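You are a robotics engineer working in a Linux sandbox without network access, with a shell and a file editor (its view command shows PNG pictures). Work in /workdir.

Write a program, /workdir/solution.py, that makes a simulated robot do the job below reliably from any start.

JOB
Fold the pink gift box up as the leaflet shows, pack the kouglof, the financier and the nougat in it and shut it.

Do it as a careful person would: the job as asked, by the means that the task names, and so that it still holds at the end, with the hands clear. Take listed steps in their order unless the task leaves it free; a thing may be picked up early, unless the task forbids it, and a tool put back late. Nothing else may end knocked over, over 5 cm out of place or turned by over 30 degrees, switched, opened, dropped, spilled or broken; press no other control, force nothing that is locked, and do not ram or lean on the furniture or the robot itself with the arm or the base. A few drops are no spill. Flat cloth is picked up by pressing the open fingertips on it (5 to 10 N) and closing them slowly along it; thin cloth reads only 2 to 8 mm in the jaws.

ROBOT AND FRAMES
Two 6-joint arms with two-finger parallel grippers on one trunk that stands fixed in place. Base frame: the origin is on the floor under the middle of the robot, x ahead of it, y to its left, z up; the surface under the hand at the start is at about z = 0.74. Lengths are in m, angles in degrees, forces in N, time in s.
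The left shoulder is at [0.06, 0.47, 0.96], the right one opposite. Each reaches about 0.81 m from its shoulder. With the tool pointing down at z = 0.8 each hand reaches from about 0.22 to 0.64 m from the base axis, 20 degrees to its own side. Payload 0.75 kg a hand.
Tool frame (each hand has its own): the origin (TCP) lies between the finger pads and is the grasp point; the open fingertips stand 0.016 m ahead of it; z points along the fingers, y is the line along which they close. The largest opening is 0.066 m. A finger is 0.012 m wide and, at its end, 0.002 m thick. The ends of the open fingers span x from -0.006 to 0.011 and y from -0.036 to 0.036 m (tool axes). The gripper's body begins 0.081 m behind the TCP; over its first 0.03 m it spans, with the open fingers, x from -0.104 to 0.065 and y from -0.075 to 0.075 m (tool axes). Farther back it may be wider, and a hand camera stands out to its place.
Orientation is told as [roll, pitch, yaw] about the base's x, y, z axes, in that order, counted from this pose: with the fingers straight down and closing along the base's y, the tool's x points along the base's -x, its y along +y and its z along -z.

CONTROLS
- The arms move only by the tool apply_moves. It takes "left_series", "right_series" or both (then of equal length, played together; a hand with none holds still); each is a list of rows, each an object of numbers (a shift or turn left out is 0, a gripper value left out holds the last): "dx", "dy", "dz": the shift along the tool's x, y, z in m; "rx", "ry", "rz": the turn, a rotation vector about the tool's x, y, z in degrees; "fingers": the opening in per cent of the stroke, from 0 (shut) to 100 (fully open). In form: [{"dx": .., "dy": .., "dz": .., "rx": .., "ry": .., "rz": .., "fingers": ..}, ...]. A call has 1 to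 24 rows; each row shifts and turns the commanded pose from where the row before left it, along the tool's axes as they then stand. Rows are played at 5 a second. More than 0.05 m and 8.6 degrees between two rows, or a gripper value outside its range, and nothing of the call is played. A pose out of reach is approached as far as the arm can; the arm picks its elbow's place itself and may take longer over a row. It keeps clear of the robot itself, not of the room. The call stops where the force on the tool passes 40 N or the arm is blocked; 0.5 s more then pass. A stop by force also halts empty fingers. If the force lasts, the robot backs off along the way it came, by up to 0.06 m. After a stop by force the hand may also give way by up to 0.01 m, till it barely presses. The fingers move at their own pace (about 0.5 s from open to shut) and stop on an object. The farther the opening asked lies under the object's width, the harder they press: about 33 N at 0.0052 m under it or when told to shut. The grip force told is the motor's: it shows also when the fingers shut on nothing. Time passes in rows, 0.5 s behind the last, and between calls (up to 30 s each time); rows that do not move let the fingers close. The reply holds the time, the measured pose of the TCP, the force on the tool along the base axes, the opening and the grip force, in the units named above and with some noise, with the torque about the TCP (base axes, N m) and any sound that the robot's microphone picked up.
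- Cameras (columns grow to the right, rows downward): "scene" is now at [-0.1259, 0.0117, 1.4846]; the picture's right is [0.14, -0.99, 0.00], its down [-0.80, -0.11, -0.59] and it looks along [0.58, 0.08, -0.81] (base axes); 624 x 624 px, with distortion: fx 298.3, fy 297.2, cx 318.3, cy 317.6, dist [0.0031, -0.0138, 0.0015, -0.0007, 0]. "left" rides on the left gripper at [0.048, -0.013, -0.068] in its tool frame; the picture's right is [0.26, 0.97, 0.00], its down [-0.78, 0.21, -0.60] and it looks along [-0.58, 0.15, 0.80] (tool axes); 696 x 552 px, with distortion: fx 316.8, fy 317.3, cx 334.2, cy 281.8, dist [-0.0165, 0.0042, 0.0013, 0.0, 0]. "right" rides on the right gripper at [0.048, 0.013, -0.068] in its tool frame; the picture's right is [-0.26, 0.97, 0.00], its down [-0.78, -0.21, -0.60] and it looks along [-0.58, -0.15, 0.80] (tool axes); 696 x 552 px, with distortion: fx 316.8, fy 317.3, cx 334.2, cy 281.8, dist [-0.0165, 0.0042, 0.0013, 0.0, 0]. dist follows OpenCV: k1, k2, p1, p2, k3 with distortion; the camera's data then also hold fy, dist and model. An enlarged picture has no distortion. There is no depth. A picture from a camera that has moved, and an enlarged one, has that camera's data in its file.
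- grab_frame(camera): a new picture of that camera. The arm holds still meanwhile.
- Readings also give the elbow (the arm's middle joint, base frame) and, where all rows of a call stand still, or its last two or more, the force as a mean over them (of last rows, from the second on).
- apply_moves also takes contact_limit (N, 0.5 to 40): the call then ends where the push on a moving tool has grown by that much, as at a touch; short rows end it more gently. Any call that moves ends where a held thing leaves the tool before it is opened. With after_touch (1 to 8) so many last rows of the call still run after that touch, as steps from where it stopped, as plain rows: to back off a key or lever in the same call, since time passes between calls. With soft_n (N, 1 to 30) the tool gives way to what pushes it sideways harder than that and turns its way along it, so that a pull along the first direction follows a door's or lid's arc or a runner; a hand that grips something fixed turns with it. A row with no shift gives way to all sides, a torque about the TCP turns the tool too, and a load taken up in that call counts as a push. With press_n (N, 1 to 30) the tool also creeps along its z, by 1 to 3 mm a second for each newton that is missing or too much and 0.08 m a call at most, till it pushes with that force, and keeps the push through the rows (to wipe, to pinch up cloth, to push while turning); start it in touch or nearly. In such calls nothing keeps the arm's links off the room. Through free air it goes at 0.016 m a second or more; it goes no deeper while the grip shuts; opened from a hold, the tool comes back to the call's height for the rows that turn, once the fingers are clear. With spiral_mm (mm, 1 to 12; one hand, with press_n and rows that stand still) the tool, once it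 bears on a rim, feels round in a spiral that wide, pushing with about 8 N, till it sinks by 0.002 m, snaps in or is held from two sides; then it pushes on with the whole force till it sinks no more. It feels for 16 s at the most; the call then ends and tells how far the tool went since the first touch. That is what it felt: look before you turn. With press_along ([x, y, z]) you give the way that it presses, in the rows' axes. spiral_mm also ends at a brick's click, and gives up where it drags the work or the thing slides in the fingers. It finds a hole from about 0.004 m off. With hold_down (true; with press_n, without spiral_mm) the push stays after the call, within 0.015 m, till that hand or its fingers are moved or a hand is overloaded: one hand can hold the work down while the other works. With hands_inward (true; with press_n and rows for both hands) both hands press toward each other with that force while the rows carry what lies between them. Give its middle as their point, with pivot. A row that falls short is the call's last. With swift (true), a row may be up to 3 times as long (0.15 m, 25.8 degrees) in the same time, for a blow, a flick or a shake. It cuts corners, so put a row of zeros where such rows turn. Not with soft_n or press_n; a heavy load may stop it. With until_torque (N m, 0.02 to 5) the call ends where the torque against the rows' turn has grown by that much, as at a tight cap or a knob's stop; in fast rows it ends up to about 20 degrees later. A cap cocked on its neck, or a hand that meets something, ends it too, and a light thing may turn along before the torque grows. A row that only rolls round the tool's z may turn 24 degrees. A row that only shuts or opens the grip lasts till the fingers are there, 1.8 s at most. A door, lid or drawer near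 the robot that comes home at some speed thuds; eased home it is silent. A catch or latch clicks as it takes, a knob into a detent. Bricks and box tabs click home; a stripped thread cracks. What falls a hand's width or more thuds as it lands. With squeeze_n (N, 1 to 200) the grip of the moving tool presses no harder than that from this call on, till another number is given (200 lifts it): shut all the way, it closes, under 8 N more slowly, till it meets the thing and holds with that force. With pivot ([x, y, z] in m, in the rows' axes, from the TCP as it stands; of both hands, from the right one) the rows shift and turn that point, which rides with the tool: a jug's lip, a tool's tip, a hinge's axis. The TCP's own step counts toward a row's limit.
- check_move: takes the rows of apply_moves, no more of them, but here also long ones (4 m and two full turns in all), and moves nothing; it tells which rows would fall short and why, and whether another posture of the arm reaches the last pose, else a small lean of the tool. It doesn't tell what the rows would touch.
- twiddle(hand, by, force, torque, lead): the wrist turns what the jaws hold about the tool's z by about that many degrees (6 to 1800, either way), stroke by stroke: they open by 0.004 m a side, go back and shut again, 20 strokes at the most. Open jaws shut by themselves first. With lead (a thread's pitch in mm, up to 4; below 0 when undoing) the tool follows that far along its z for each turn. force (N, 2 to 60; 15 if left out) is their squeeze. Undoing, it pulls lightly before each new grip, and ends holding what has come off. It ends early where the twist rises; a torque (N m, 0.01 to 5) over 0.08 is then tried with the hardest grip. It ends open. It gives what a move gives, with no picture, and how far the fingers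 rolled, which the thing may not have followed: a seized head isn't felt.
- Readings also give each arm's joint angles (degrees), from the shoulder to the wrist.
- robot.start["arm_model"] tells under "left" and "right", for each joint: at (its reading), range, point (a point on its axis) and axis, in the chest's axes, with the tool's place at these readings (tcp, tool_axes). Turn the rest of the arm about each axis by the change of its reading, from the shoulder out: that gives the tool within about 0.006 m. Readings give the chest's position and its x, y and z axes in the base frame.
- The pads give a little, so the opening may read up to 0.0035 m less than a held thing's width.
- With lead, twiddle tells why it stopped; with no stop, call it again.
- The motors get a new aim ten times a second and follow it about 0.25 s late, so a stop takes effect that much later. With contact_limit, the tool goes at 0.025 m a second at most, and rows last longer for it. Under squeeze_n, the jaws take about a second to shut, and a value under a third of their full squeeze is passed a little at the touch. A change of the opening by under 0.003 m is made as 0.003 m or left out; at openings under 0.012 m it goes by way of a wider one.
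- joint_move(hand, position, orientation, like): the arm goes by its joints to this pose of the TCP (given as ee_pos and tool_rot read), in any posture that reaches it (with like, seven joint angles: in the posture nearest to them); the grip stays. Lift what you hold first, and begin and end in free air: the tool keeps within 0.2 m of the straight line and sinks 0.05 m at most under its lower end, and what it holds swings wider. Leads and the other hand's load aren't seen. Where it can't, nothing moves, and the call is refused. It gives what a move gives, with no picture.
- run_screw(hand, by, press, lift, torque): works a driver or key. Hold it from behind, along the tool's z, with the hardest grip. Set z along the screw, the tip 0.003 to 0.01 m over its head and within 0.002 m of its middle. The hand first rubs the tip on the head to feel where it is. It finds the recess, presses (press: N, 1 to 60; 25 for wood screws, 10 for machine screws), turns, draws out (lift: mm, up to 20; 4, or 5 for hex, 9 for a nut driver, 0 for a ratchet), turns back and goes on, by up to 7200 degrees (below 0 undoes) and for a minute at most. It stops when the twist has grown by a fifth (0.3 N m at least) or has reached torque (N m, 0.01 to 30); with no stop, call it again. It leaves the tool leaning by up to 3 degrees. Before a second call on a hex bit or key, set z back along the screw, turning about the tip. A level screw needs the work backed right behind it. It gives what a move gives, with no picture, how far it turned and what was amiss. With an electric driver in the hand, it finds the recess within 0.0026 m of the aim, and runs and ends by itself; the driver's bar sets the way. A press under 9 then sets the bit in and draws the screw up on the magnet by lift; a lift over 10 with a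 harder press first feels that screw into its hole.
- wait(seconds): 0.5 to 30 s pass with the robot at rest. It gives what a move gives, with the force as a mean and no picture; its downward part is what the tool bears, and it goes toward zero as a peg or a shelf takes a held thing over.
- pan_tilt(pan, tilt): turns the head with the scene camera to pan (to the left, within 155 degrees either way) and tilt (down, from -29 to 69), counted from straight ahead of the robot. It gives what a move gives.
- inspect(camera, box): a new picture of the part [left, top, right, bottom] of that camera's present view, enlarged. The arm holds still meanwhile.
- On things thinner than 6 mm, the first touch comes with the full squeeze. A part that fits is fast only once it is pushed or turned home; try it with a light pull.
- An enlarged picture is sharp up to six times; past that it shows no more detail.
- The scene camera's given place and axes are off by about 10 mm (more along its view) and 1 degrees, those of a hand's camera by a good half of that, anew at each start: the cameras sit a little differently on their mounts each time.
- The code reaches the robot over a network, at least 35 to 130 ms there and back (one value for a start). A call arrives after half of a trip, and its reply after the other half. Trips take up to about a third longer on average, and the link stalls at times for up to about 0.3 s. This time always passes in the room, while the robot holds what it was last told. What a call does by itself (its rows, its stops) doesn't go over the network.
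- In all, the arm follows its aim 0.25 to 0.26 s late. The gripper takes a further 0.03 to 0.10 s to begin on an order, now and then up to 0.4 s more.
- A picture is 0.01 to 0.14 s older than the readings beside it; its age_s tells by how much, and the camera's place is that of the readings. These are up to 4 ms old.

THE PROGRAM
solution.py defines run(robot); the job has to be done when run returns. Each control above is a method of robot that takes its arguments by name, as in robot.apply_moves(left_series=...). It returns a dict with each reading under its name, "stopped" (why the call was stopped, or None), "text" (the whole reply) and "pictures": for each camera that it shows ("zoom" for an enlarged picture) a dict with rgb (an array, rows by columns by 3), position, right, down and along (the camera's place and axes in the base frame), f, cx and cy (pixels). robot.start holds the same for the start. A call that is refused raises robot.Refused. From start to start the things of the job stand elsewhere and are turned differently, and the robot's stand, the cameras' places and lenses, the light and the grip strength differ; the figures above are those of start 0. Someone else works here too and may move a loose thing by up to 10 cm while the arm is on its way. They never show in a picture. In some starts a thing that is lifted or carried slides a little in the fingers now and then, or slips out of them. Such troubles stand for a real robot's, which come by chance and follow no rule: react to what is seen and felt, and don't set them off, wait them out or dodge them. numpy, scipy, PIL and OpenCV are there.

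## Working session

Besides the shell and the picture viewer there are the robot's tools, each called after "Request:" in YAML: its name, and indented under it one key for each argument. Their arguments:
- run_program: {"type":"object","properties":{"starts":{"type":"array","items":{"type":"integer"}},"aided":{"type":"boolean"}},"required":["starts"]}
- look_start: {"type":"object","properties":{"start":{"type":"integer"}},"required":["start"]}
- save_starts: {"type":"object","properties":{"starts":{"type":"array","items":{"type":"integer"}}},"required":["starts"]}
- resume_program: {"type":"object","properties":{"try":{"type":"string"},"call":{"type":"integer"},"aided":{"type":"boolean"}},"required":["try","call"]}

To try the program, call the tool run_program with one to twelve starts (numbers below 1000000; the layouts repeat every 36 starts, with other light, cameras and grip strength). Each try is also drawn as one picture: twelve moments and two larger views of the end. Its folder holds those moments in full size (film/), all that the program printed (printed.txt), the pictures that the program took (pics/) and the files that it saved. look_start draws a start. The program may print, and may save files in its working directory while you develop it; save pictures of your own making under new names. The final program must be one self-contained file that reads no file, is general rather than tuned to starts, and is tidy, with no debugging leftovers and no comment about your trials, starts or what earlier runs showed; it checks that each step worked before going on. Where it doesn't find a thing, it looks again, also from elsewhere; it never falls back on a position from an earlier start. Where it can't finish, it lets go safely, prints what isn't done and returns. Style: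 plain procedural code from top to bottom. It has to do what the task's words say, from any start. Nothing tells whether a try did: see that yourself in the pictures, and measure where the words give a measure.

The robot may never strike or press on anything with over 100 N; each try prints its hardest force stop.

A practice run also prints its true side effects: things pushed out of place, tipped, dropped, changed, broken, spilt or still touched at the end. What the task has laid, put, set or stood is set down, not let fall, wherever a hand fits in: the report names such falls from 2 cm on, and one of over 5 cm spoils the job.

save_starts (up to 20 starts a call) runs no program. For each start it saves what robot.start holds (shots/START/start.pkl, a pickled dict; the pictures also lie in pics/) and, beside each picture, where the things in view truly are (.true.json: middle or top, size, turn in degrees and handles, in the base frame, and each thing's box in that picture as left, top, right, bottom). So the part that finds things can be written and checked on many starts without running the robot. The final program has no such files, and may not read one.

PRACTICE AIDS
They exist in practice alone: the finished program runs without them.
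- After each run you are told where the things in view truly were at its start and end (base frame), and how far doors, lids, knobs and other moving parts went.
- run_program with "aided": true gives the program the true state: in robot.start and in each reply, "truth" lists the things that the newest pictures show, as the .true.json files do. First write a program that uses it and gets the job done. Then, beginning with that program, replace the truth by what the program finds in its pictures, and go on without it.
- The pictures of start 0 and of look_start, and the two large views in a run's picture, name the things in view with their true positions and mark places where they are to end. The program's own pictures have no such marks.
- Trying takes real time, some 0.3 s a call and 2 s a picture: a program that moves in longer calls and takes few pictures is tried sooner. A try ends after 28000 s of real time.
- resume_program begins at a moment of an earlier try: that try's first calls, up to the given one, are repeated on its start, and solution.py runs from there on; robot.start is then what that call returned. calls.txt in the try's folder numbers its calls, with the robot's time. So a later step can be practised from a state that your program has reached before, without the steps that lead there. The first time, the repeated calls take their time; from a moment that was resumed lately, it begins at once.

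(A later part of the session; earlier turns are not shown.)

```bash
cd /workdir; cat src/a_base.py src/d_ops.py
```

```text
"""Fold the pink gift box, pack the three cakes in it and shut it.

Lengths are in mm, angles in degrees, forces in N.  A pose is a pair: the point
midway between the fingertips, and the tool's axes as the columns of a matrix.
The box frame has u to the right along the box, v toward the lid and z up.
"""
import contextlib
import itertools
import math
import re
from types import SimpleNamespace

import cv2
import numpy as np
from scipy.optimize import least_squares
from scipy.spatial import cKDTree
from scipy.spatial.transform import Rotation

X, Y, Z = np.eye(3)
HANDS = {"left": 1, "right": -1}
TABLE = 740.0
CARD = 3.0

state = SimpleNamespace()


class Trouble(Exception):
    """A step did not go as planned."""


# ---------------------------------------------------------------- geometry

def vec(*values):
    return np.array(values, float)


def unit(v):
    return np.asarray(v, float) / np.linalg.norm(v)


def sin(angle):
    return math.sin(math.radians(angle))


def cos(angle):
    return math.cos(math.radians(angle))


def wrap(angle, period=360):
    return (angle + period / 2) % period - period / 2


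def turn(axis, angle):
    """Rotation about a unit axis."""
    return cv2.Rodrigues(np.asarray(axis, float) * math.radians(angle))[0]


def rotation_vector(matrix):
    return Rotation.from_matrix(matrix).as_rotvec(degrees=True)


def tool_axes(shaft, closing):
    """Tool axes for a hand that stands along `shaft` from its tips and closes along `closing`."""
    z = -unit(shaft)
    y = unit(closing - z * (closing @ z))
    return np.column_stack([np.cross(y, z), y, z])


def direction(azimuth, tilt):
    """Unit vector that leans by `tilt` from the vertical toward `azimuth`."""
    return vec(sin(tilt) * cos(azimuth), sin(tilt) * sin(azimuth), cos(tilt))


# ---------------------------------------------------------------- arm model

UPPER_ARM, ELBOW_SET, FOREARM = math.hypot(300, 60), math.degrees(math.atan2(60, 300)), 300.0
WRIST_TO_TIPS = vec(3.5, 0, 215.7)
TCP_TO_TIPS = vec(3.5, 0, 16)
FLANGE = np.array([[0, 0, 1.0], [0, 1, 0], [-1, 0, 0]])
TOOL_DOWN = np.diag([-1.0, 1, -1])
JOINT_LOW = vec(-170, -100, 8, -165, 4, -172)
JOINT_HIGH = vec(170, 68, 172, 165, 123, 172)
STIFFNESS = vec(1500, 5300, 3500, 1000, 1200, 500)  # N mm per degree
FRICTION = vec(0.25, 0.66, 0.43, 0.15, 0.15, 0.3)   # degrees by which a moving joint trails
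DROOP = vec(0, 2.3, 1.7, 3.3, 3.2, 0) / 1000        # degrees by which a joint sinks per mm of lever to the hand
OPEN = 66.0


def shoulder(hand):
    return vec(60, 470 * HANDS[hand], 960)


def chain(hand, q):
    """Pose of the tool, and a point on and the direction of each joint's axis."""
    side, base = HANDS[hand], shoulder(hand)
    waist = turn(Z, -side * q[0])
    elbow = base + waist @ turn(Y, q[1] + ELBOW_SET) @ Z * UPPER_ARM
    forearm = waist @ turn(Y, q[1] + q[2] - 90)
    wrist = elbow + forearm[:, 0] * FOREARM
    rolled = forearm @ turn(X, -side * q[3])
    bent = rolled @ turn(Y, q[4])
    axes = bent @ turn(X, -side * q[5]) @ FLANGE
    pivots = np.array([base, base, elbow, wrist, wrist, wrist])
    lines = np.array([-side * Z, waist[:, 1], waist[:, 1], -side * forearm[:, 0], rolled[:, 1], -side * bent[:, 0]])
    return (wrist + axes @ WRIST_TO_TIPS, axes), pivots, lines


def forward(hand, q):
    return chain(hand, q)[0]


def inverse(hand, pose):
    """Joint angles for a pose; NaN where the arm is too short."""
    side = HANDS[hand]
    wrist = pose[0] - pose[1] @ WRIST_TO_TIPS - shoulder(hand)
    cosine = (wrist @ wrist - UPPER_ARM ** 2 - FOREARM ** 2) / (2 * UPPER_ARM * FOREARM)
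    if cosine > 1:
        return np.full(6, np.nan)
    azimuth, bend = math.degrees(math.atan2(wrist[1], wrist[0])), math.degrees(math.acos(cosine))
    lean = math.degrees(math.atan2(math.hypot(*wrist[:2]), wrist[2])
                        - math.atan2(FOREARM * sin(bend), UPPER_ARM + FOREARM * cosine))
    m = (turn(Z, azimuth) @ turn(Y, lean + bend - 90)).T @ pose[1] @ FLANGE.T
    roll, pitch, spin = np.degrees([math.atan2(m[1, 0], -m[2, 0]), math.acos(np.clip(m[0, 0], -1, 1)),
                                    math.atan2(m[0, 1], m[0, 2])])
    return vec(-side * azimuth, lean - ELBOW_SET, bend + ELBOW_SET, -side * roll, pitch, -side * spin)


def deflection(hand, q, push):
    """By how much each joint's command has to lead for the hand to bear its own weight and to exert a force."""
    (point, axes), pivots, lines = chain(hand, q)
    return (DROOP * np.cross(lines, point - 140 * axes[:, 2] - pivots)[:, 2]
            + np.cross(lines, point - pivots) @ push / STIFFNESS)


def reachable(hand, pose, margin=0.0):
    q = inverse(hand, pose) - state.arms[hand].offset
    return bool(np.all((q > JOINT_LOW + margin) & (q < JOINT_HIGH - margin)))


# ---------------------------------------------------------------- motion

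def call(name, **arguments):
    reply = getattr(state.robot, name)(**arguments)
    if "left_ee_pos" in reply:
        state.reading = reply
    state.clicks += bool(re.search(r"heard:.*click", reply["text"]))
    return reply


def read_pose(hand):
    axes = Rotation.from_euler("xyz", state.reading[hand + "_tool_rot"], degrees=True).as_matrix() @ TOOL_DOWN
    return 1000 * np.array(state.reading[hand + "_ee_pos"]) + axes @ TCP_TO_TIPS, axes


def read_joints(hand):
    return inverse(hand, read_pose(hand))


def actual(hand):
    """Where the tool really is: the readings corrected by the calibration."""
    return forward(hand, read_joints(hand) + state.arms[hand].offset)


def force(hand):
    return np.array(state.reading[hand + "_ft_force"])


def gap(hand):
    return 1000 * state.reading[hand + "_finger_gap"]


def resume_from_here(hand):
    """Take the arm's present pose as its aim.

    offset: true minus read joint angles; sag: what the joints' model misses; way: each joint's last direction.
    """
    arm, read = state.arms[hand], read_joints(hand)
    arm.push, arm.sag, arm.way = np.zeros(3), np.zeros(6), np.zeros(6)
    lead = deflection(hand, read, arm.push) * (hand not in state.holds)
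    arm.command, arm.aim, arm.joints = forward(hand, read + lead), actual(hand), read + arm.offset + lead


def key(point, axes, opening=None, push=(0, 0, 0)):
    """A waypoint: a pose, the opening there, and the force that the tips are to exert there."""
    return SimpleNamespace(pose=(np.asarray(point, float), axes), opening=opening, push=np.asarray(push, float))


def between(a, b, share):
    twist = rotation_vector(a[1].T @ b[1])
    return a[0] + (b[0] - a[0]) * share, a[1] @ turn(twist, share)


def distance(a, b, step, angle):
    """The number of rows that it takes from pose a to pose b."""
    return max(np.linalg.norm(b[0] - a[0]) / step, np.linalg.norm(rotation_vector(a[1].T @ b[1])) / angle)


def interpolate(hand, keys, step, angle):
    arm = state.arms[hand]
    last, rows = key(*arm.aim, arm.opening, arm.push), []
    for k in keys:
        opening = last.opening if k.opening is None else k.opening
        count = max(1, math.ceil(max(distance(last.pose, k.pose, step, angle), abs(opening - last.opening) / 25,
                                     np.linalg.norm(k.push - last.push) / 5) - 1e-6))
        for share in np.arange(1, count + 1) / count:
            rows.append(key(*between(last.pose, k.pose, share), last.opening + (opening - last.opening) * share,
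                            last.push + (k.push - last.push) * share))
        last = rows[-1]
    return rows


def compensate(hand, row):
    """The pose to command so that the soft, sticky joints come to this row and exert its force."""
    arm = state.arms[hand]
    if not reachable(hand, row.pose):
        raise Trouble("the %s arm does not reach %s" % (hand, np.round(row.pose[0])))
    q = inverse(hand, row.pose)
    q = q + deflection(hand, q, row.push) - arm.sag
    arm.way = np.clip(arm.way + (q - arm.joints) / 0.06, -1, 1)
    arm.joints, arm.aim, arm.push, arm.opening = q, row.pose, row.push, row.opening
    return forward(hand, q - arm.offset + arm.way * FRICTION)


def series(hand, commands):
    arm, rows = state.arms[hand], []
    for (point, axes), opening in commands:
        start, frame = arm.command
        shift = frame.T @ (point - start - (axes - frame) @ TCP_TO_TIPS) / 1000
        values = [*shift, *rotation_vector(frame.T @ axes), np.clip(100 * opening / OPEN, 0, 100)]
        rows.append(dict(zip(("dx", "dy", "dz", "rx", "ry", "rz", "fingers"), map(float, values))))
        arm.command = point, axes
    return rows


def in_short_steps(commands):
    """The commands, each a pose and an opening for each hand, with more between those that lie too far apart."""
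    last, result = {hand: state.arms[hand].command for hand in commands[0]}, []
    for command in commands:
        parts = max(1, math.ceil(max(distance(last[hand], pose, 46, 8.2) for hand, (pose, _) in command.items())))
        result += [{hand: (between(last[hand], pose, part / parts), opening) for hand, (pose, opening) in command.items()}
                   for part in range(1, parts + 1)]
        last = {hand: pose for hand, (pose, _) in command.items()}
    return result


def anchor(hand):
    """Give the command anew as an absolute pose, since the robot changes it at a stop or near its own body."""
    arm = state.arms[hand]
    if distance(actual(hand), arm.aim, 9, 3) > 1:
        resume_from_here(hand)
    point, axes = arm.command
    with contextlib.suppress(state.robot.Refused):
        call("joint_move", hand=hand, position=((point - axes @ TCP_TO_TIPS) / 1000).tolist(), like=state.reading[hand + "_joint angles"],
             orientation=Rotation.from_matrix(axes @ TOOL_DOWN).as_euler("xyz", degrees=True).tolist())


def play(paths, **options):
    """Play rows, given for one hand or both, in calls of at most 24."""
    for hand, rows in paths.items():
        for row in rows:
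            if not reachable(hand, row.pose):
                raise Trouble("the %s arm does not reach %s" % (hand, np.round(row.pose[0])))
    queue = [{hand: (compensate(hand, row), row.opening) for hand, rows in paths.items() for row in rows[i:i + 1] or rows[-1:]}
             for i in range(max(map(len, paths.values())))]
    while queue:
        queue, before = in_short_steps(queue), {hand: vars(arm).copy() for hand, arm in state.arms.items()}
        rows = {hand + "_series": series(hand, [command[hand] for command in queue[:24]]) for hand in queue[0]}
        stopped = call("apply_moves", **rows, **options)["stopped"]
        if not stopped:
            queue = queue[24:]
            continue
        for hand in HANDS:
            resume_from_here(hand)
        row = re.search(r"row (\d+).*held thing left", stopped)
        if state.carrying or not row:
            raise Trouble("a move was stopped: " + stopped)
        # Card that slides off a finger is no mishap: the other hand takes up its hold again, and the move goes on.
        for hand, arm in state.arms.items():
            vars(arm).update(before[hand], command=arm.command)
        idle = {hand: (arm["command"], arm["opening"]) for hand, arm in before.items() if hand not in paths}
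        waiting = {hand: (state.arms[hand].command, opening) for hand, (_, opening) in queue[int(row.group(1)) - 1].items()}
        queue = [{**idle, **command} for command in [waiting] * 3 + queue[int(row.group(1)) - 1:]]


def move(hand, *keys, step=30.0, angle=7.0, **options):
    """Go through waypoints on straight lines, by at most `step` and `angle` a row."""
    play({hand: interpolate(hand, keys, step, angle)}, **options)


def joint_rows(hand, first, last):
    """Rows that go from one waypoint to another by the joints, which is safe from the wrist's limits."""
    start, end = inverse(hand, first.pose), inverse(hand, last.pose)
    probes = [forward(hand, start + (end - start) * share) for share in np.linspace(0, 1, 9)]
    count = math.ceil(8 * max(distance(a, b, 36, 7.2) for a, b in zip(probes, probes[1:])) - 1e-3)
    opening = state.arms[hand].opening if last.opening is None else last.opening
    return [key(*forward(hand, start + (end - start) * i / count), opening) for i in range(1, count + 1)]


def here(hand):
    arm = state.arms[hand]
    return key(*arm.aim, arm.opening)


def swing(hand, goal):
    if not reachable(hand, goal.pose):
        raise Trouble("the %s arm does not reach %s" % (hand, np.round(goal.pose[0])))
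    return joint_rows(hand, here(hand), goal) or [goal]


def settle(hand, tolerance=1.8, bearing=np.zeros(3)):
    """Make up for what the joints' model misses here, except in the direction in which the tips bear on something."""
    arm = state.arms[hand]
    for _ in range(3):
        point, axes = actual(hand)
        point = point - bearing * ((point - arm.aim[0]) @ bearing)
        if np.linalg.norm(point - arm.aim[0]) < tolerance:
            return
        arm.sag = arm.sag + 0.7 * (inverse(hand, (point, axes)) - inverse(hand, arm.aim))
        play({hand: [key(*arm.aim, arm.opening, arm.push)] * 2})


# ---------------------------------------------------------------- touching the box

TIP_HALF_WIDTH = 6.25


def stance(azimuth, tilt, camera):
    """Tool axes in the box frame: the shaft leans by `tilt` toward `azimuth`, and the camera is toward the azimuth `camera`."""
    shaft = along(*direction(azimuth, tilt))
    return tool_axes(shaft, np.cross(-shaft, along(*direction(camera, 90))))


def backed(goal, length=0, height=0):
    """The waypoint drawn back along the tool and lifted."""
    return key(goal.pose[0] - goal.pose[1][:, 2] * length + Z * height, goal.pose[1], goal.opening)


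def arrive(hand, goal, length=0, height=90):
    """Go to a waypoint at the box; unless the box is held, see first that it is still in its place."""
    travel(hand, backed(goal, length, height))
    if not state.holds:
        before = place()
        look()
        if spread_of(place() - before) > 10:
            raise Trouble("the box has been moved")
    move(hand, goal, step=20)
    settle(hand)


def lean(hand, newtons, drop=0):
    """Make the fingertips press down with this force."""
    arm = state.arms[hand]
    for _ in range(6):
        move(hand, key(arm.aim[0] - Z * drop, arm.aim[1], None, Z * (2 - newtons)), step=4)
        missing = newtons - (force(hand)[2] - arm.idle)
        if -0.3 * newtons < missing < 0.2 * newtons:
            return
        drop = 3 if missing > 0.8 * newtons else missing / 9
    if missing > 0.5 * newtons:
        raise Trouble("the %s hand finds no hold" % hand)


def insist(hand, limit=12):
    """Push harder until the hand, held back by the card, has come to its waypoint."""
    arm = state.arms[hand]
    (point, axes), push, extra = arm.aim, arm.push, 0
    for _ in range(3):
        short = (point - actual(hand)[0]) @ unit(push)
        if short < 1 or extra == limit:
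            return
        extra = min(limit, extra + 1.2 * short)
        move(hand, key(point + extra * unit(push), axes, None, push), step=4)


def touching(point, axes):
    """The waypoint at which the shut fingertips just touch a point from above."""
    return key(point + Z * TIP_HALF_WIDTH * abs(axes[2, 0]), axes, 0)


def press(hand, touch, newtons):
    """Set the shut fingertips down and lean on them."""
    arrive(hand, backed(touch, 0, 8), 70, 10)
    state.arms[hand].idle = force(hand)[2]
    state.holds[hand] = None
    lean(hand, newtons, 8)
    state.arms[hand].held_at = actual(hand)[0]


def clear_hands():
    """Let go of the box and take both hands aside."""
    for hand in list(state.holds):
        move(hand, backed(here(hand), 0, 14), step=7)
        del state.holds[hand]
        move(hand, backed(here(hand), 65, 15))
    for hand in sorted(HANDS, key=lambda hand: -state.arms[hand].aim[0][2]):
        if distance(state.arms[hand].aim, park_key(hand).pose, 10, 10) > 1:
            travel(hand, park_key(hand))


def holding(hand, spot):
    """Whether a hand has been set on this spot of the box and still presses there."""
    arm = state.arms[hand]
    return (state.holds.get(hand) == spot and force(hand)[2] - arm.idle > 12
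            and np.linalg.norm(actual(hand)[0] - arm.held_at) < 5)


def hold(hand, u, v, newtons, *stances, ignore=()):
    """Press the box on the table at a point of its floor, so that the other hand can work."""
    if holding(hand, (u, v)):
        return
    clear_hands()
    look()

    def plan(*how):
        touch = touching(at(u, v, CARD), stance(*how))
        return [backed(touch, 0, 3), backed(touch, 70, 18)]

    press(hand, touching(at(u, v, CARD), stance(*easiest(hand, plan, *stances, ignore=ignore))), newtons)
    state.holds[hand] = u, v
    look()


def drag(way, follow):
    """Slide the box along a way under the fingertips that press on it; each hand makes its share `follow` of the turn."""
    way = np.concatenate([np.linspace(a, b, 2 + int(spread_of(b - a) / 11))[1:] for a, b in zip(way, way[1:])])
    paths = {}
    for hand in state.holds:
        arm = state.arms[hand]
        track = carried(key((*actual(hand)[0][:2], arm.aim[0][2]), arm.aim[1], 0), way, -arm.push[2], follow[hand])
        paths[hand] = track + [track[-1], key(*track[-1].pose, 0, arm.push * Z)]
    play(paths)
    state.box.update(zip(("x", "y", "yaw"), way[-1]))
    look()


def slide(goal, spots):
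    """Slide the box to a new place; `spots` gives, for each hand that is to press on it, the points (u, v) to choose from."""
    clear_hands()
    look()
    way, follow = route(goal), {}
    for hand, points in spots.items():
        def touch(point, azimuth, tilt, camera):
            return touching(at(*point, CARD), stance(azimuth if hand == "right" else 180 - azimuth, tilt, camera))

        def plan(share, *how):
            return [backed(touch(*how), 70, 18)] + carried(backed(touch(*how), 0, 3), way[::4], 22, share)

        on_table = [point for point in points if at(*point, 0)[0] > state.front_edge] or points[-1:]
        stances = ((30, 40, 20, 46), (-90, 90)) if hand == "right" else ((15, 25, 5), (-90, 90, 180, 225, 135))
        follow[hand], *how = easiest(hand, plan, (1, 0.3), on_table, (-20, 10, -45, 35), *stances, way=way[::4])
        press(hand, touch(*how), 22)
    look()
    drag(np.r_[[place()], way[1:]], follow)
    if len(spots) > 1 and spread_of(goal - place()) > 22:
        drag(np.array([place(), goal]), follow)
    clear_hands()
    look()


def crease_frame(name, offset, camera, side=0, spin=0):
    """A function that gives waypoints in a plane across the crease between the floor and a wall.

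    It takes a point (outward, up) from the crease, the elevation of the hand's shaft
    over the outward direction, and which tip is there: -1 inner, 1 outer, 0 both.
    The shaft leans out of that plane by `side`, toward the side where the camera is.
    """
    panel = PANELS[name]
    outward, aside = along(*panel.outward), along(*direction(camera, 90))
    origin = at(*(panel.hinge[:2] + np.abs(panel.outward[1::-1]) * offset), CARD / 2)
    sign = np.sign(tool_axes(Z, outward)[:, 0] @ aside)

    def waypoint(place, elevation, opening, tip=0, push=(0, 0), width=None):
        shaft = outward * cos(elevation) + Z * sin(elevation)
        across = outward * sin(elevation) - Z * cos(elevation)
        point = (origin + outward * place[0] + Z * place[1] - across * tip * (width or opening) / 2
                 + shaft * TIP_HALF_WIDTH * abs(sin(side)))
        return key(point, tool_axes(shaft * cos(side) + aside * sin(side), sign * across) @ turn(Z, spin), opening,
                   outward * push[0] + Z * push[1])

    return waypoint


def polar(radius, angle):
    return radius * vec(cos(angle), sin(angle))


def steps(start, end, size):
    return np.linspace(start, end, math.ceil(abs(end - start) / size) + 1)[1:]


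def chain_point(*links):
    """The end of a chain of panels, each given by its length and its angle to the one before."""
    return sum(polar(length, angle) for (length, _), angle in zip(links, np.cumsum([a for _, a in links])))


def rest(seconds):
    call("wait", seconds=seconds)
```

```bash
cd /workdir; cat src/cy_station.py src/cz_room.py src/g_job.py
```

```text
# ---------------------------------------------------------------- room for the box

def place(box=None):
    return vec(*[(box or state.box)[name] for name in ("x", "y", "yaw")])


def spread_of(change):
    """How far a change of place moves the box's ends."""
    return np.hypot(*change[:2]) + 2.5 * abs(change[2])


def clearances(places):
    """For each place, how far the low parts of the box would be from the other things."""
    points = border({**state.box, "x": 0, "y": 0, "yaw": 0}, 2000 * Z)[0][::2]
    low = points[points[:, 2] < TABLE + 28] @ (1, 1j, 0)
    places = np.asarray(places)
    moved = low * np.exp(1j * np.radians(places[:, 2:])) + places @ [[1], [1j], [0]]
    ground = cKDTree(state.obstacles[state.obstacles[:, 2] < TABLE + 10, :2])
    return np.minimum(ground.query(np.dstack([moved.real, moved.imag]), distance_upper_bound=30)[0].min(1), 30)


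def station(wish, weights, brink=65):
    """The place (x, y, yaw) nearest to the wished one at which the box lies clear of the other things.

    Its middle keeps `brink` behind where the blank first lay, since the table may end there.
    """
    changes = np.array(list(itertools.product(range(-40, 61, 10), range(-80, 221, 10), range(-15, 16, 5))))
    places = wish + changes
    costs = (np.linalg.norm(changes * weights, axis=1) + 30 * np.maximum(16 - clearances(places), 0)
             + 5 * np.maximum(min(wish[0], state.front_edge + brink) - places[:, 0], 0))
    return places[np.argmin(costs)]


def route(goal):
    """Places along a short way from the box's present place to `goal` that passes the other things."""
    start, routes = place(), []
    least = min(14, clearances([start])[0])
    for dx, dy, share in itertools.product((0, -25, 25, -50, 50), (0, -25, 25, -50, 50, 90), (0.5, 0.1, 0.9)):
        via = start + (goal - start) * (0.5, 0.5, share) + (dx, dy, 0)
        way = np.r_[np.linspace(start, via, 7), np.linspace(via, goal, 7)[1:]]
        cost = np.hypot(dx, dy) + 20 * abs(share - 0.5) + 15 * np.sum(np.maximum(least - clearances(way), 0))
        routes.append((cost, len(routes), way))
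    return min(routes)[2]


def carried(waypoint, way, newtons=0, follow=1):
    """The waypoints of a hand that moves with the box along a way, pressing it on the table with some force.

    The hand makes the share `follow` of the box's turn.
    """
    start, track = place(), [waypoint]
    for stop in way:
        point = vec(*stop[:2], 0) + turn(Z, stop[2] - start[2]) @ (waypoint.pose[0] - (*start[:2], 0))
        onward = point - track[-1].pose[0]
        track.append(key(point, turn(Z, follow * (stop[2] - start[2])) @ waypoint.pose[1], waypoint.opening,
                         newtons * (0.48 * onward / (np.linalg.norm(onward) + 1e-3) - Z)))
    return track[1:]


# ---------------------------------------------------------------- room for the hands

HAND_BLOCKS = np.array([((-34, -75, -116), (27, 75, -97)), ((-108, -21, -151), (-34, 21, -112)),
                        ((28, -23, -100), (66, 23, -60)), ((-35, -35, -250), (35, 35, -116)),
                        ((-25, -30, -97), (22, 30, -60))], float)
HAND_POINTS = np.concatenate([list(itertools.product(*[np.linspace(a, b, 2 + int((b - a) / 22)) for a, b in zip(*block)]))
                              for block in HAND_BLOCKS] + [[(0, 0, -depth) for depth in range(20, 60, 10)]])
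PLATFORM = vec(170, 833)  # the front and the top of the robot's stand


def panel_points(number, panel, spacing=9):
    outline = panel.outline[:, :2].astype(np.float32)
    grid = itertools.product(*[np.arange(low + 4, high, spacing) for low, high in zip(outline.min(0), outline.max(0))])
    inside = [(u, v, CARD / 2) for u, v in grid if cv2.pointPolygonTest(outline, (float(u), float(v)), False) > 0]
    return np.array(inside + list(BORDER_POINT[BORDER_PANEL == number]))


PANEL_POINTS = {name: panel_points(number, panel) for number, (name, panel) in enumerate(PANELS.items())}


def box_points(folds=None, ignore=()):
    placed = placements({**state.box, **(folds or {})})
    return np.concatenate([PANEL_POINTS[name] @ axes.T + shift for name, (axes, shift) in placed.items()
                           if name not in ignore])


def hand_points(pose):
    return pose[0] + HAND_POINTS @ pose[1].T


def distance_to_hand(waypoint, points, tips=0):
    """How near the points come to the hand, leaving out the fingers' last `tips` mm."""
    local = (points - waypoint.pose[0]) @ waypoint.pose[1]
    local = local[np.sum((local + 120 * Z) ** 2, axis=1) < 170 ** 2]
    depth, opening = -local[:, 2], OPEN if waypoint.opening is None else waypoint.opening
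    taper = np.clip(depth, 0, 71)
    fingers = np.column_stack([np.abs(local[:, 0] + taper / 20) - TIP_HALF_WIDTH - 0.31 * taper,
                               np.abs(np.abs(local[:, 1]) - opening / 2 - 1 - taper / 5) - 1 - taper / 5,
                               np.maximum(tips - depth, depth - 97)])
    outside = np.concatenate([np.maximum(HAND_BLOCKS[:4, :1] - local, local - HAND_BLOCKS[:4, 1:]), [fingers]])
    return np.min(np.linalg.norm(np.maximum(outside, 0), axis=2) + np.minimum(outside.max(2), 0), initial=40)


def distance_to_cake(waypoint, points):
    """How near the points come to a cake in the fingers."""
    if not state.carrying:
        return np.inf
    apart = points - waypoint.pose[0]
    return np.maximum(np.hypot(*apart.T[:2]) - 34, np.abs(apart[:, 2] - 7) - 12).min()


def margins(hand, waypoint, cloud, tips, apart=True):
    """What is left to the joints' limits and to all that the hand might hit; 15 is ample."""
    q = np.nan_to_num(inverse(hand, waypoint.pose) - state.arms[hand].offset, nan=-200)
    body = hand_points(waypoint.pose)
    commanded = hand_points(forward(hand, q + state.arms[hand].offset + deflection(hand, q, waypoint.push))) if waypoint.push.any() else body
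    other = hand_points(state.arms["left" if hand == "right" else "right"].aim)
    room = np.r_[np.minimum(q - JOINT_LOW, JOINT_HIGH - q) * (1, 2, 1, 1, 1, 1),
                 np.maximum(commanded[:, 0] - PLATFORM[0], commanded[:, 2] - PLATFORM[1]).min() - 12,
                 body[:, 2].min() - TABLE - 5,
                 distance_to_hand(waypoint, state.obstacles, tips) - 6]
    return np.r_[room, distance_to_hand(waypoint, other) - 12 if apart else 40,
                 min(distance_to_hand(waypoint, cloud, tips) * 1.2, distance_to_cake(waypoint, cloud))]


def strain(hand, waypoints, cloud, tips=22, moved=()):
    """Zero for waypoints with ample room; it grows as they come near a limit or a thing.

    If the box goes along with the last waypoints, `moved` holds its points for each of them.
    """
    clouds = [cloud] * (len(waypoints) - len(moved)) + list(moved)
    least = np.min([margins(hand, waypoint, points, tips, points is cloud) for waypoint, points in zip(waypoints, clouds)], axis=0)
    jumps = np.diff([inverse(hand, waypoint.pose) for waypoint in waypoints], axis=0)
    return (np.sum(np.maximum(15 - least, 0) ** 2)
            + 1000 * (np.any(least[:6] < (0, 0, 0, 40, 6, 0)) or np.any(np.abs(jumps) > 140)))


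def easiest(hand, plan, *choices, ignore=(), folds=None, way=()):
    """The choices for which plan(*choices) gives the waypoints with the most room; earlier ones are preferred.

    If the box goes along with the last waypoints, `way` holds its place for each of them.
    """
    cloud, moved = box_points(folds, ignore), [box_points(dict(zip(("x", "y", "yaw"), stop)), ignore) for stop in way]
    options, best = list(itertools.product(*choices)), (np.inf, None)
    for rank, option in enumerate(options):
        toll = 8 * rank / len(options)
        if toll < best[0]:
            best = min(best, (toll + strain(hand, plan(*option), cloud, moved=moved), option))
    return best[1]


def travel(hand, goal):
    """Go to a waypoint through free air, over or around whatever is in the way."""
    anchor(hand)
    state.arms[hand].sag = np.zeros(6)
    start, cloud, routes = here(hand), box_points(), []
    for rise, toward, bow in ((0, 0, 0), (0, 40, 0), (0, 0, 60), (0, 0, 120), (40, 0, 0), (40, 0, 100), (50, 50, 0),
                              (100, 0, 0), (100, 100, 0), (150, 60, 0), (170, 170, 0), (230, 0, 0)):
        top = max(start.pose[0][2], goal.pose[0][2]) + rise
        way = [key(k.pose[0] + Z * (top - k.pose[0][2]) * (rise > 0) + vec(-0.3, 0.4 * HANDS[hand], 0) * toward
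                   * (k.pose[0][0] > 300), k.pose[1], goal.opening) for k in (start, goal)]
        if bow:
            point, axes = forward(hand, np.nan_to_num(inverse(hand, way[0].pose) + inverse(hand, way[1].pose)) / 2)
            way.insert(1, key((point[0] - bow, point[1], top), axes, goal.opening))
        if all(reachable(hand, k.pose) for k in (*way, goal)):
            rows = [row for a, b in zip([start] + way, way + [goal]) for row in joint_rows(hand, a, b)] or [goal]
            routes.append((strain(hand, rows, cloud, 0) + 2 * len(rows), len(routes), rows))
    if not routes:
        raise Trouble("the %s arm does not reach %s" % (hand, np.round(goal.pose[0])))
    play({hand: min(routes)[2]})


# ---------------------------------------------------------------- the job

def withdraw():
    """After a mishap: let go of whatever the fingers pinch, and back both hands out."""
    if state.carrying and gap("right") > 15:
        set_down(state.carrying)
    state.carrying = None
    for hand in sorted(HANDS, key=lambda hand: hand in state.holds):
        start = here(hand)
        if hand in state.holds or start.pose[0][2] > TABLE + 230:
            continue
        start.opening = state.arms[hand].opening = max(start.opening, min(OPEN, gap(hand) + 10) if gap(hand) > 0.8 else 0)
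        for way_out in (backed(start, 70, 15), backed(start, 30, 60), backed(start, 50)):
            try:
                move(hand, start, start)
                move(hand, way_out, step=10, squeeze_n=200)
                break
            except Trouble:
                start = here(hand)
    clear_hands()


def keep_place():
    """Bring the box to the place chosen for the present work, unless it is there or its lid is down."""
    for _ in range(3):
        walled = state.box["front"] > 60
        if state.station is None or state.box["lid"] > 35 or spread_of(state.station - place()) < (20 if walled else 33):
            return
        if walled:
            carry(state.station)
        elif state.box["back"] > 15:
            slide(state.station, {"right": [(150, 0), (135, -20), (85, -20)], "left": [(-140, 0), (-85, 0), (-30, -5)]})
        else:
            slide(state.station, {"right": [(150, 0), (125, 75), (85, -20), (70, 130)], "left": [(-60, 60), (-85, 0), (-60, 130)]})


def work_at(wish, weights=(2, 1, 12), brink=65):
    """Choose the box's place for the next steps, as near to a wished one as there is room."""
    state.station = station(vec(max(wish[0], min(state.front_edge + brink, 400)), *wish[1:]), weights, brink)


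def achieve(what, done, step, hinges=None, tries=3, recheck=None):
    """Repeat a step until its result shows.  `hinges` gives the ranges of those that a mishap may leave anywhere."""
    for _ in range(tries):
        if done():
            return
        try:
            keep_place()
            step()
            if done():
                return
            clear_hands()
        except Trouble as trouble:
            print("While %s: %s." % (what, trouble))
            withdraw()
        look(hinges, suspects=HINGES)
        if recheck:
            recheck()
    if not done():
        raise Trouble(what + " did not work")


def bent(name, angle):
    return lambda: state.box[name] > angle


def get_ready():
    """Calibrate both hands and survey the table."""
    calibrate("left")
    survey_table()
    state.front_edge = min(c[:, 0].min() for c in corners(state.box))
    if np.hypot(*(at(150, 0, 0) - shoulder("right"))[:2]) > 660 or at(150, 0, 0)[0] < 240:
        goal = station(vec(310, 180, state.box["yaw"]), (1, 1, 50))
        achieve("drawing the blank nearer", lambda: np.hypot(*(goal - place())[:2]) < 30, lambda: slide(goal, {"left": [(0, 35)]}))
    calibrate("right")


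def raise_back():
    def hold_floor():
        hold("right", 85, -20, 25, (-15, 0, -30), (46, 40), (-90,))

    def tip_flap():
        hold_floor()
        tip_up("left", "flap", ("back", -20, 180), 157.5, 51.8)

    def lift():
        achieve("tipping the flap up", bent("flap", 11), tip_flap, {"flap": (0, 36)}, 5)
        hold_floor()
        lift_lid()

    def overfold():
        hold_floor()
        overfold_back()

    state.station = station(vec(np.clip(state.leaflet - 295, 275, 310), 205, -62), (2, 1, 15))
    hinges = {"back": (0, 100), "lid": (-45, 90), "flap": (-25, 36)}
    achieve("lifting the lid", bent("back", 28), lift, hinges)
    achieve("folding the back wall", bent("back", 76), overfold, hinges)


def raise_front():
    def hold_floor():
        hold("right", 135, 5, 27, (-15, 0, -30), (30, 36, 42, 47), (-90,))

    def fold():
        hold_floor()
        fold_front()

    state.station = station(vec(380, 160, -107), (4, 1, 9))
    for name, frame, *how in (("right inner", ("right outer", -28, -90, 16), 65, 55.8),
                              ("left inner", ("left outer", -28, -90, 16), 65, 55.8),
                              ("front", ("front", -95, 180, 16), 0, 57.3, 36)):
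        achieve("tipping the %s wall up" % name, bent(name, 11), lambda: tip_up("left", name, frame, *how), {name: (0, 36)}, 5)
    achieve("folding the front wall", bent("front", 76), fold, {"front": (0, 100)})


def raise_strip(hand):
    """Turn both ears of one side in and bend that side's strip up."""
    def held(step, *how):
        if hand == "right":
            # The fingers stand right behind the front wall, which would else give way before its ear does.
            hold("left", -30, -36, 25, (180,), (8, 14, 20), (0,), ignore=["front"])
        else:
            hold("right", 30, 0, 25, (0, -45, -90), (8, 14, 20, 26), (180, 0, -90, 90))
        step(hand, *how)

    for wall in ("front", "back"):
        name = "%s %s ear" % (hand, wall)
        achieve("folding the " + name, bent(name, 66), lambda: held(fold_ear, wall), {name: (-30, 105)})
    achieve("raising the %s side" % hand, bent(hand + " outer", 22), lambda: held(raise_side),
            {hand + " outer": (0, 60), hand + " inner": (0, 70)})


def hold_beside(hand):
    """Hold the box so that this hand can work at its side wall."""
    if hand == "right":
        hold("left", -65, -10, 22, (-135, -90, 180), (14, 8, 20), (0, 45, 90, -45))
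    else:
        hold("right", 50, -5, 22, (0, -25, -45), (8, 14, 20), (90, 180, -90))


def lock_side(hand):
    """Roll a side wall over the ears until its tab clicks into the floor."""
    def lock():
        if not closed():
            if hand == "right" and state.box["back"] < 84:
                side = "right" if state.box["right inner"] < 55 else "left"
                hold_beside(side)
                square_back(side)
            if state.box[hand + " top"] < 30:
                raise_strip(hand)
            hold_beside(hand)
            crease_top(hand)
            if state.box[hand + " outer"] < 25:
                return
        hold_beside(hand)
        roll_over(hand)
        if closed():
            click_home(hand)

    clicks, closed = state.clicks, bent(hand + " outer", 80)
    achieve("locking the %s wall" % hand, lambda: state.clicks > clicks and closed(), lock,
            {hand + " outer": (0, 92), hand + " top": (0, 100), hand + " inner": (0, 120)}, 5)
    angles = {hand + " outer": 89.5, hand + " top": 87, hand + " inner": 92, hand + " front ear": 89.5, hand + " back ear": 89.5}
    if state.locked:
        angles.update(front=89.6, back=89.6)
    state.box.update(angles)
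    state.locked.update(angles)


def fold_wing(hand):
    def fold():
        if hand == "right":
            hold("left", -20, -8, 22, (-135, 180, -90), (8, 14, 0), (180, 90, 0, -90))
        else:
            hold_beside(hand)
        if state.box[hand + " wing"] < 25:
            bend_wing(hand)
        pinch_wing(hand)

    achieve("folding the %s wing" % hand, bent(hand + " wing", 84), fold, {hand + " wing": (0, 125)})


def pack_cakes():
    def packed():
        clear_hands()
        return all([inside_box(find_cake(name).foot) for name in CAKES])

    def pack_the_rest():
        for name in CAKES:
            if not inside_box(state.cakes[name].foot):
                pack(name)

    state.cakes, obstacles, state.obstacles = {}, state.obstacles, state.fixtures
    achieve("packing the cakes", packed, pack_the_rest, tries=6)
    state.obstacles = obstacles


def shut_box():
    def tucked():
        return state.box["lid"] > 68

    def tuck():
        hold_wall()
        achieve("bending the flap", lambda: state.box["flap"] > 36 or state.box["lid"] > 20, lambda: (hold_wall(), bend_flap("left")), hinges)
        hold_wall()
        shut_lid()

    hinges = {"lid": (-50, 93), "flap": (0, 100)}
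    for _ in range(3):
        achieve("tucking the flap in", tucked, tuck, hinges, recheck=look_at_lid)
        press_lid()
        if state.box["lid"] > 82:
            return
    raise Trouble("the lid does not stay shut")


def run(robot):
    try:
        begin(robot)
        get_ready()
        raise_back()
        raise_front()
        work_at((365, 140, -93))
        raise_strip("right")
        work_at((330, 110, -81))
        lock_side("right")
        work_at((330, 110, -97))
        raise_strip("left")
        lock_side("left")
        fold_wing("left")
        fold_wing("right")
        work_at((315, 50, -42), (1.5, 1.5, 1.5), 35)
        pack_cakes()
        work_at((335, 110, -85))
        shut_box()
    except Trouble as trouble:
        print("The job is not done: %s." % trouble)
        withdraw()
```

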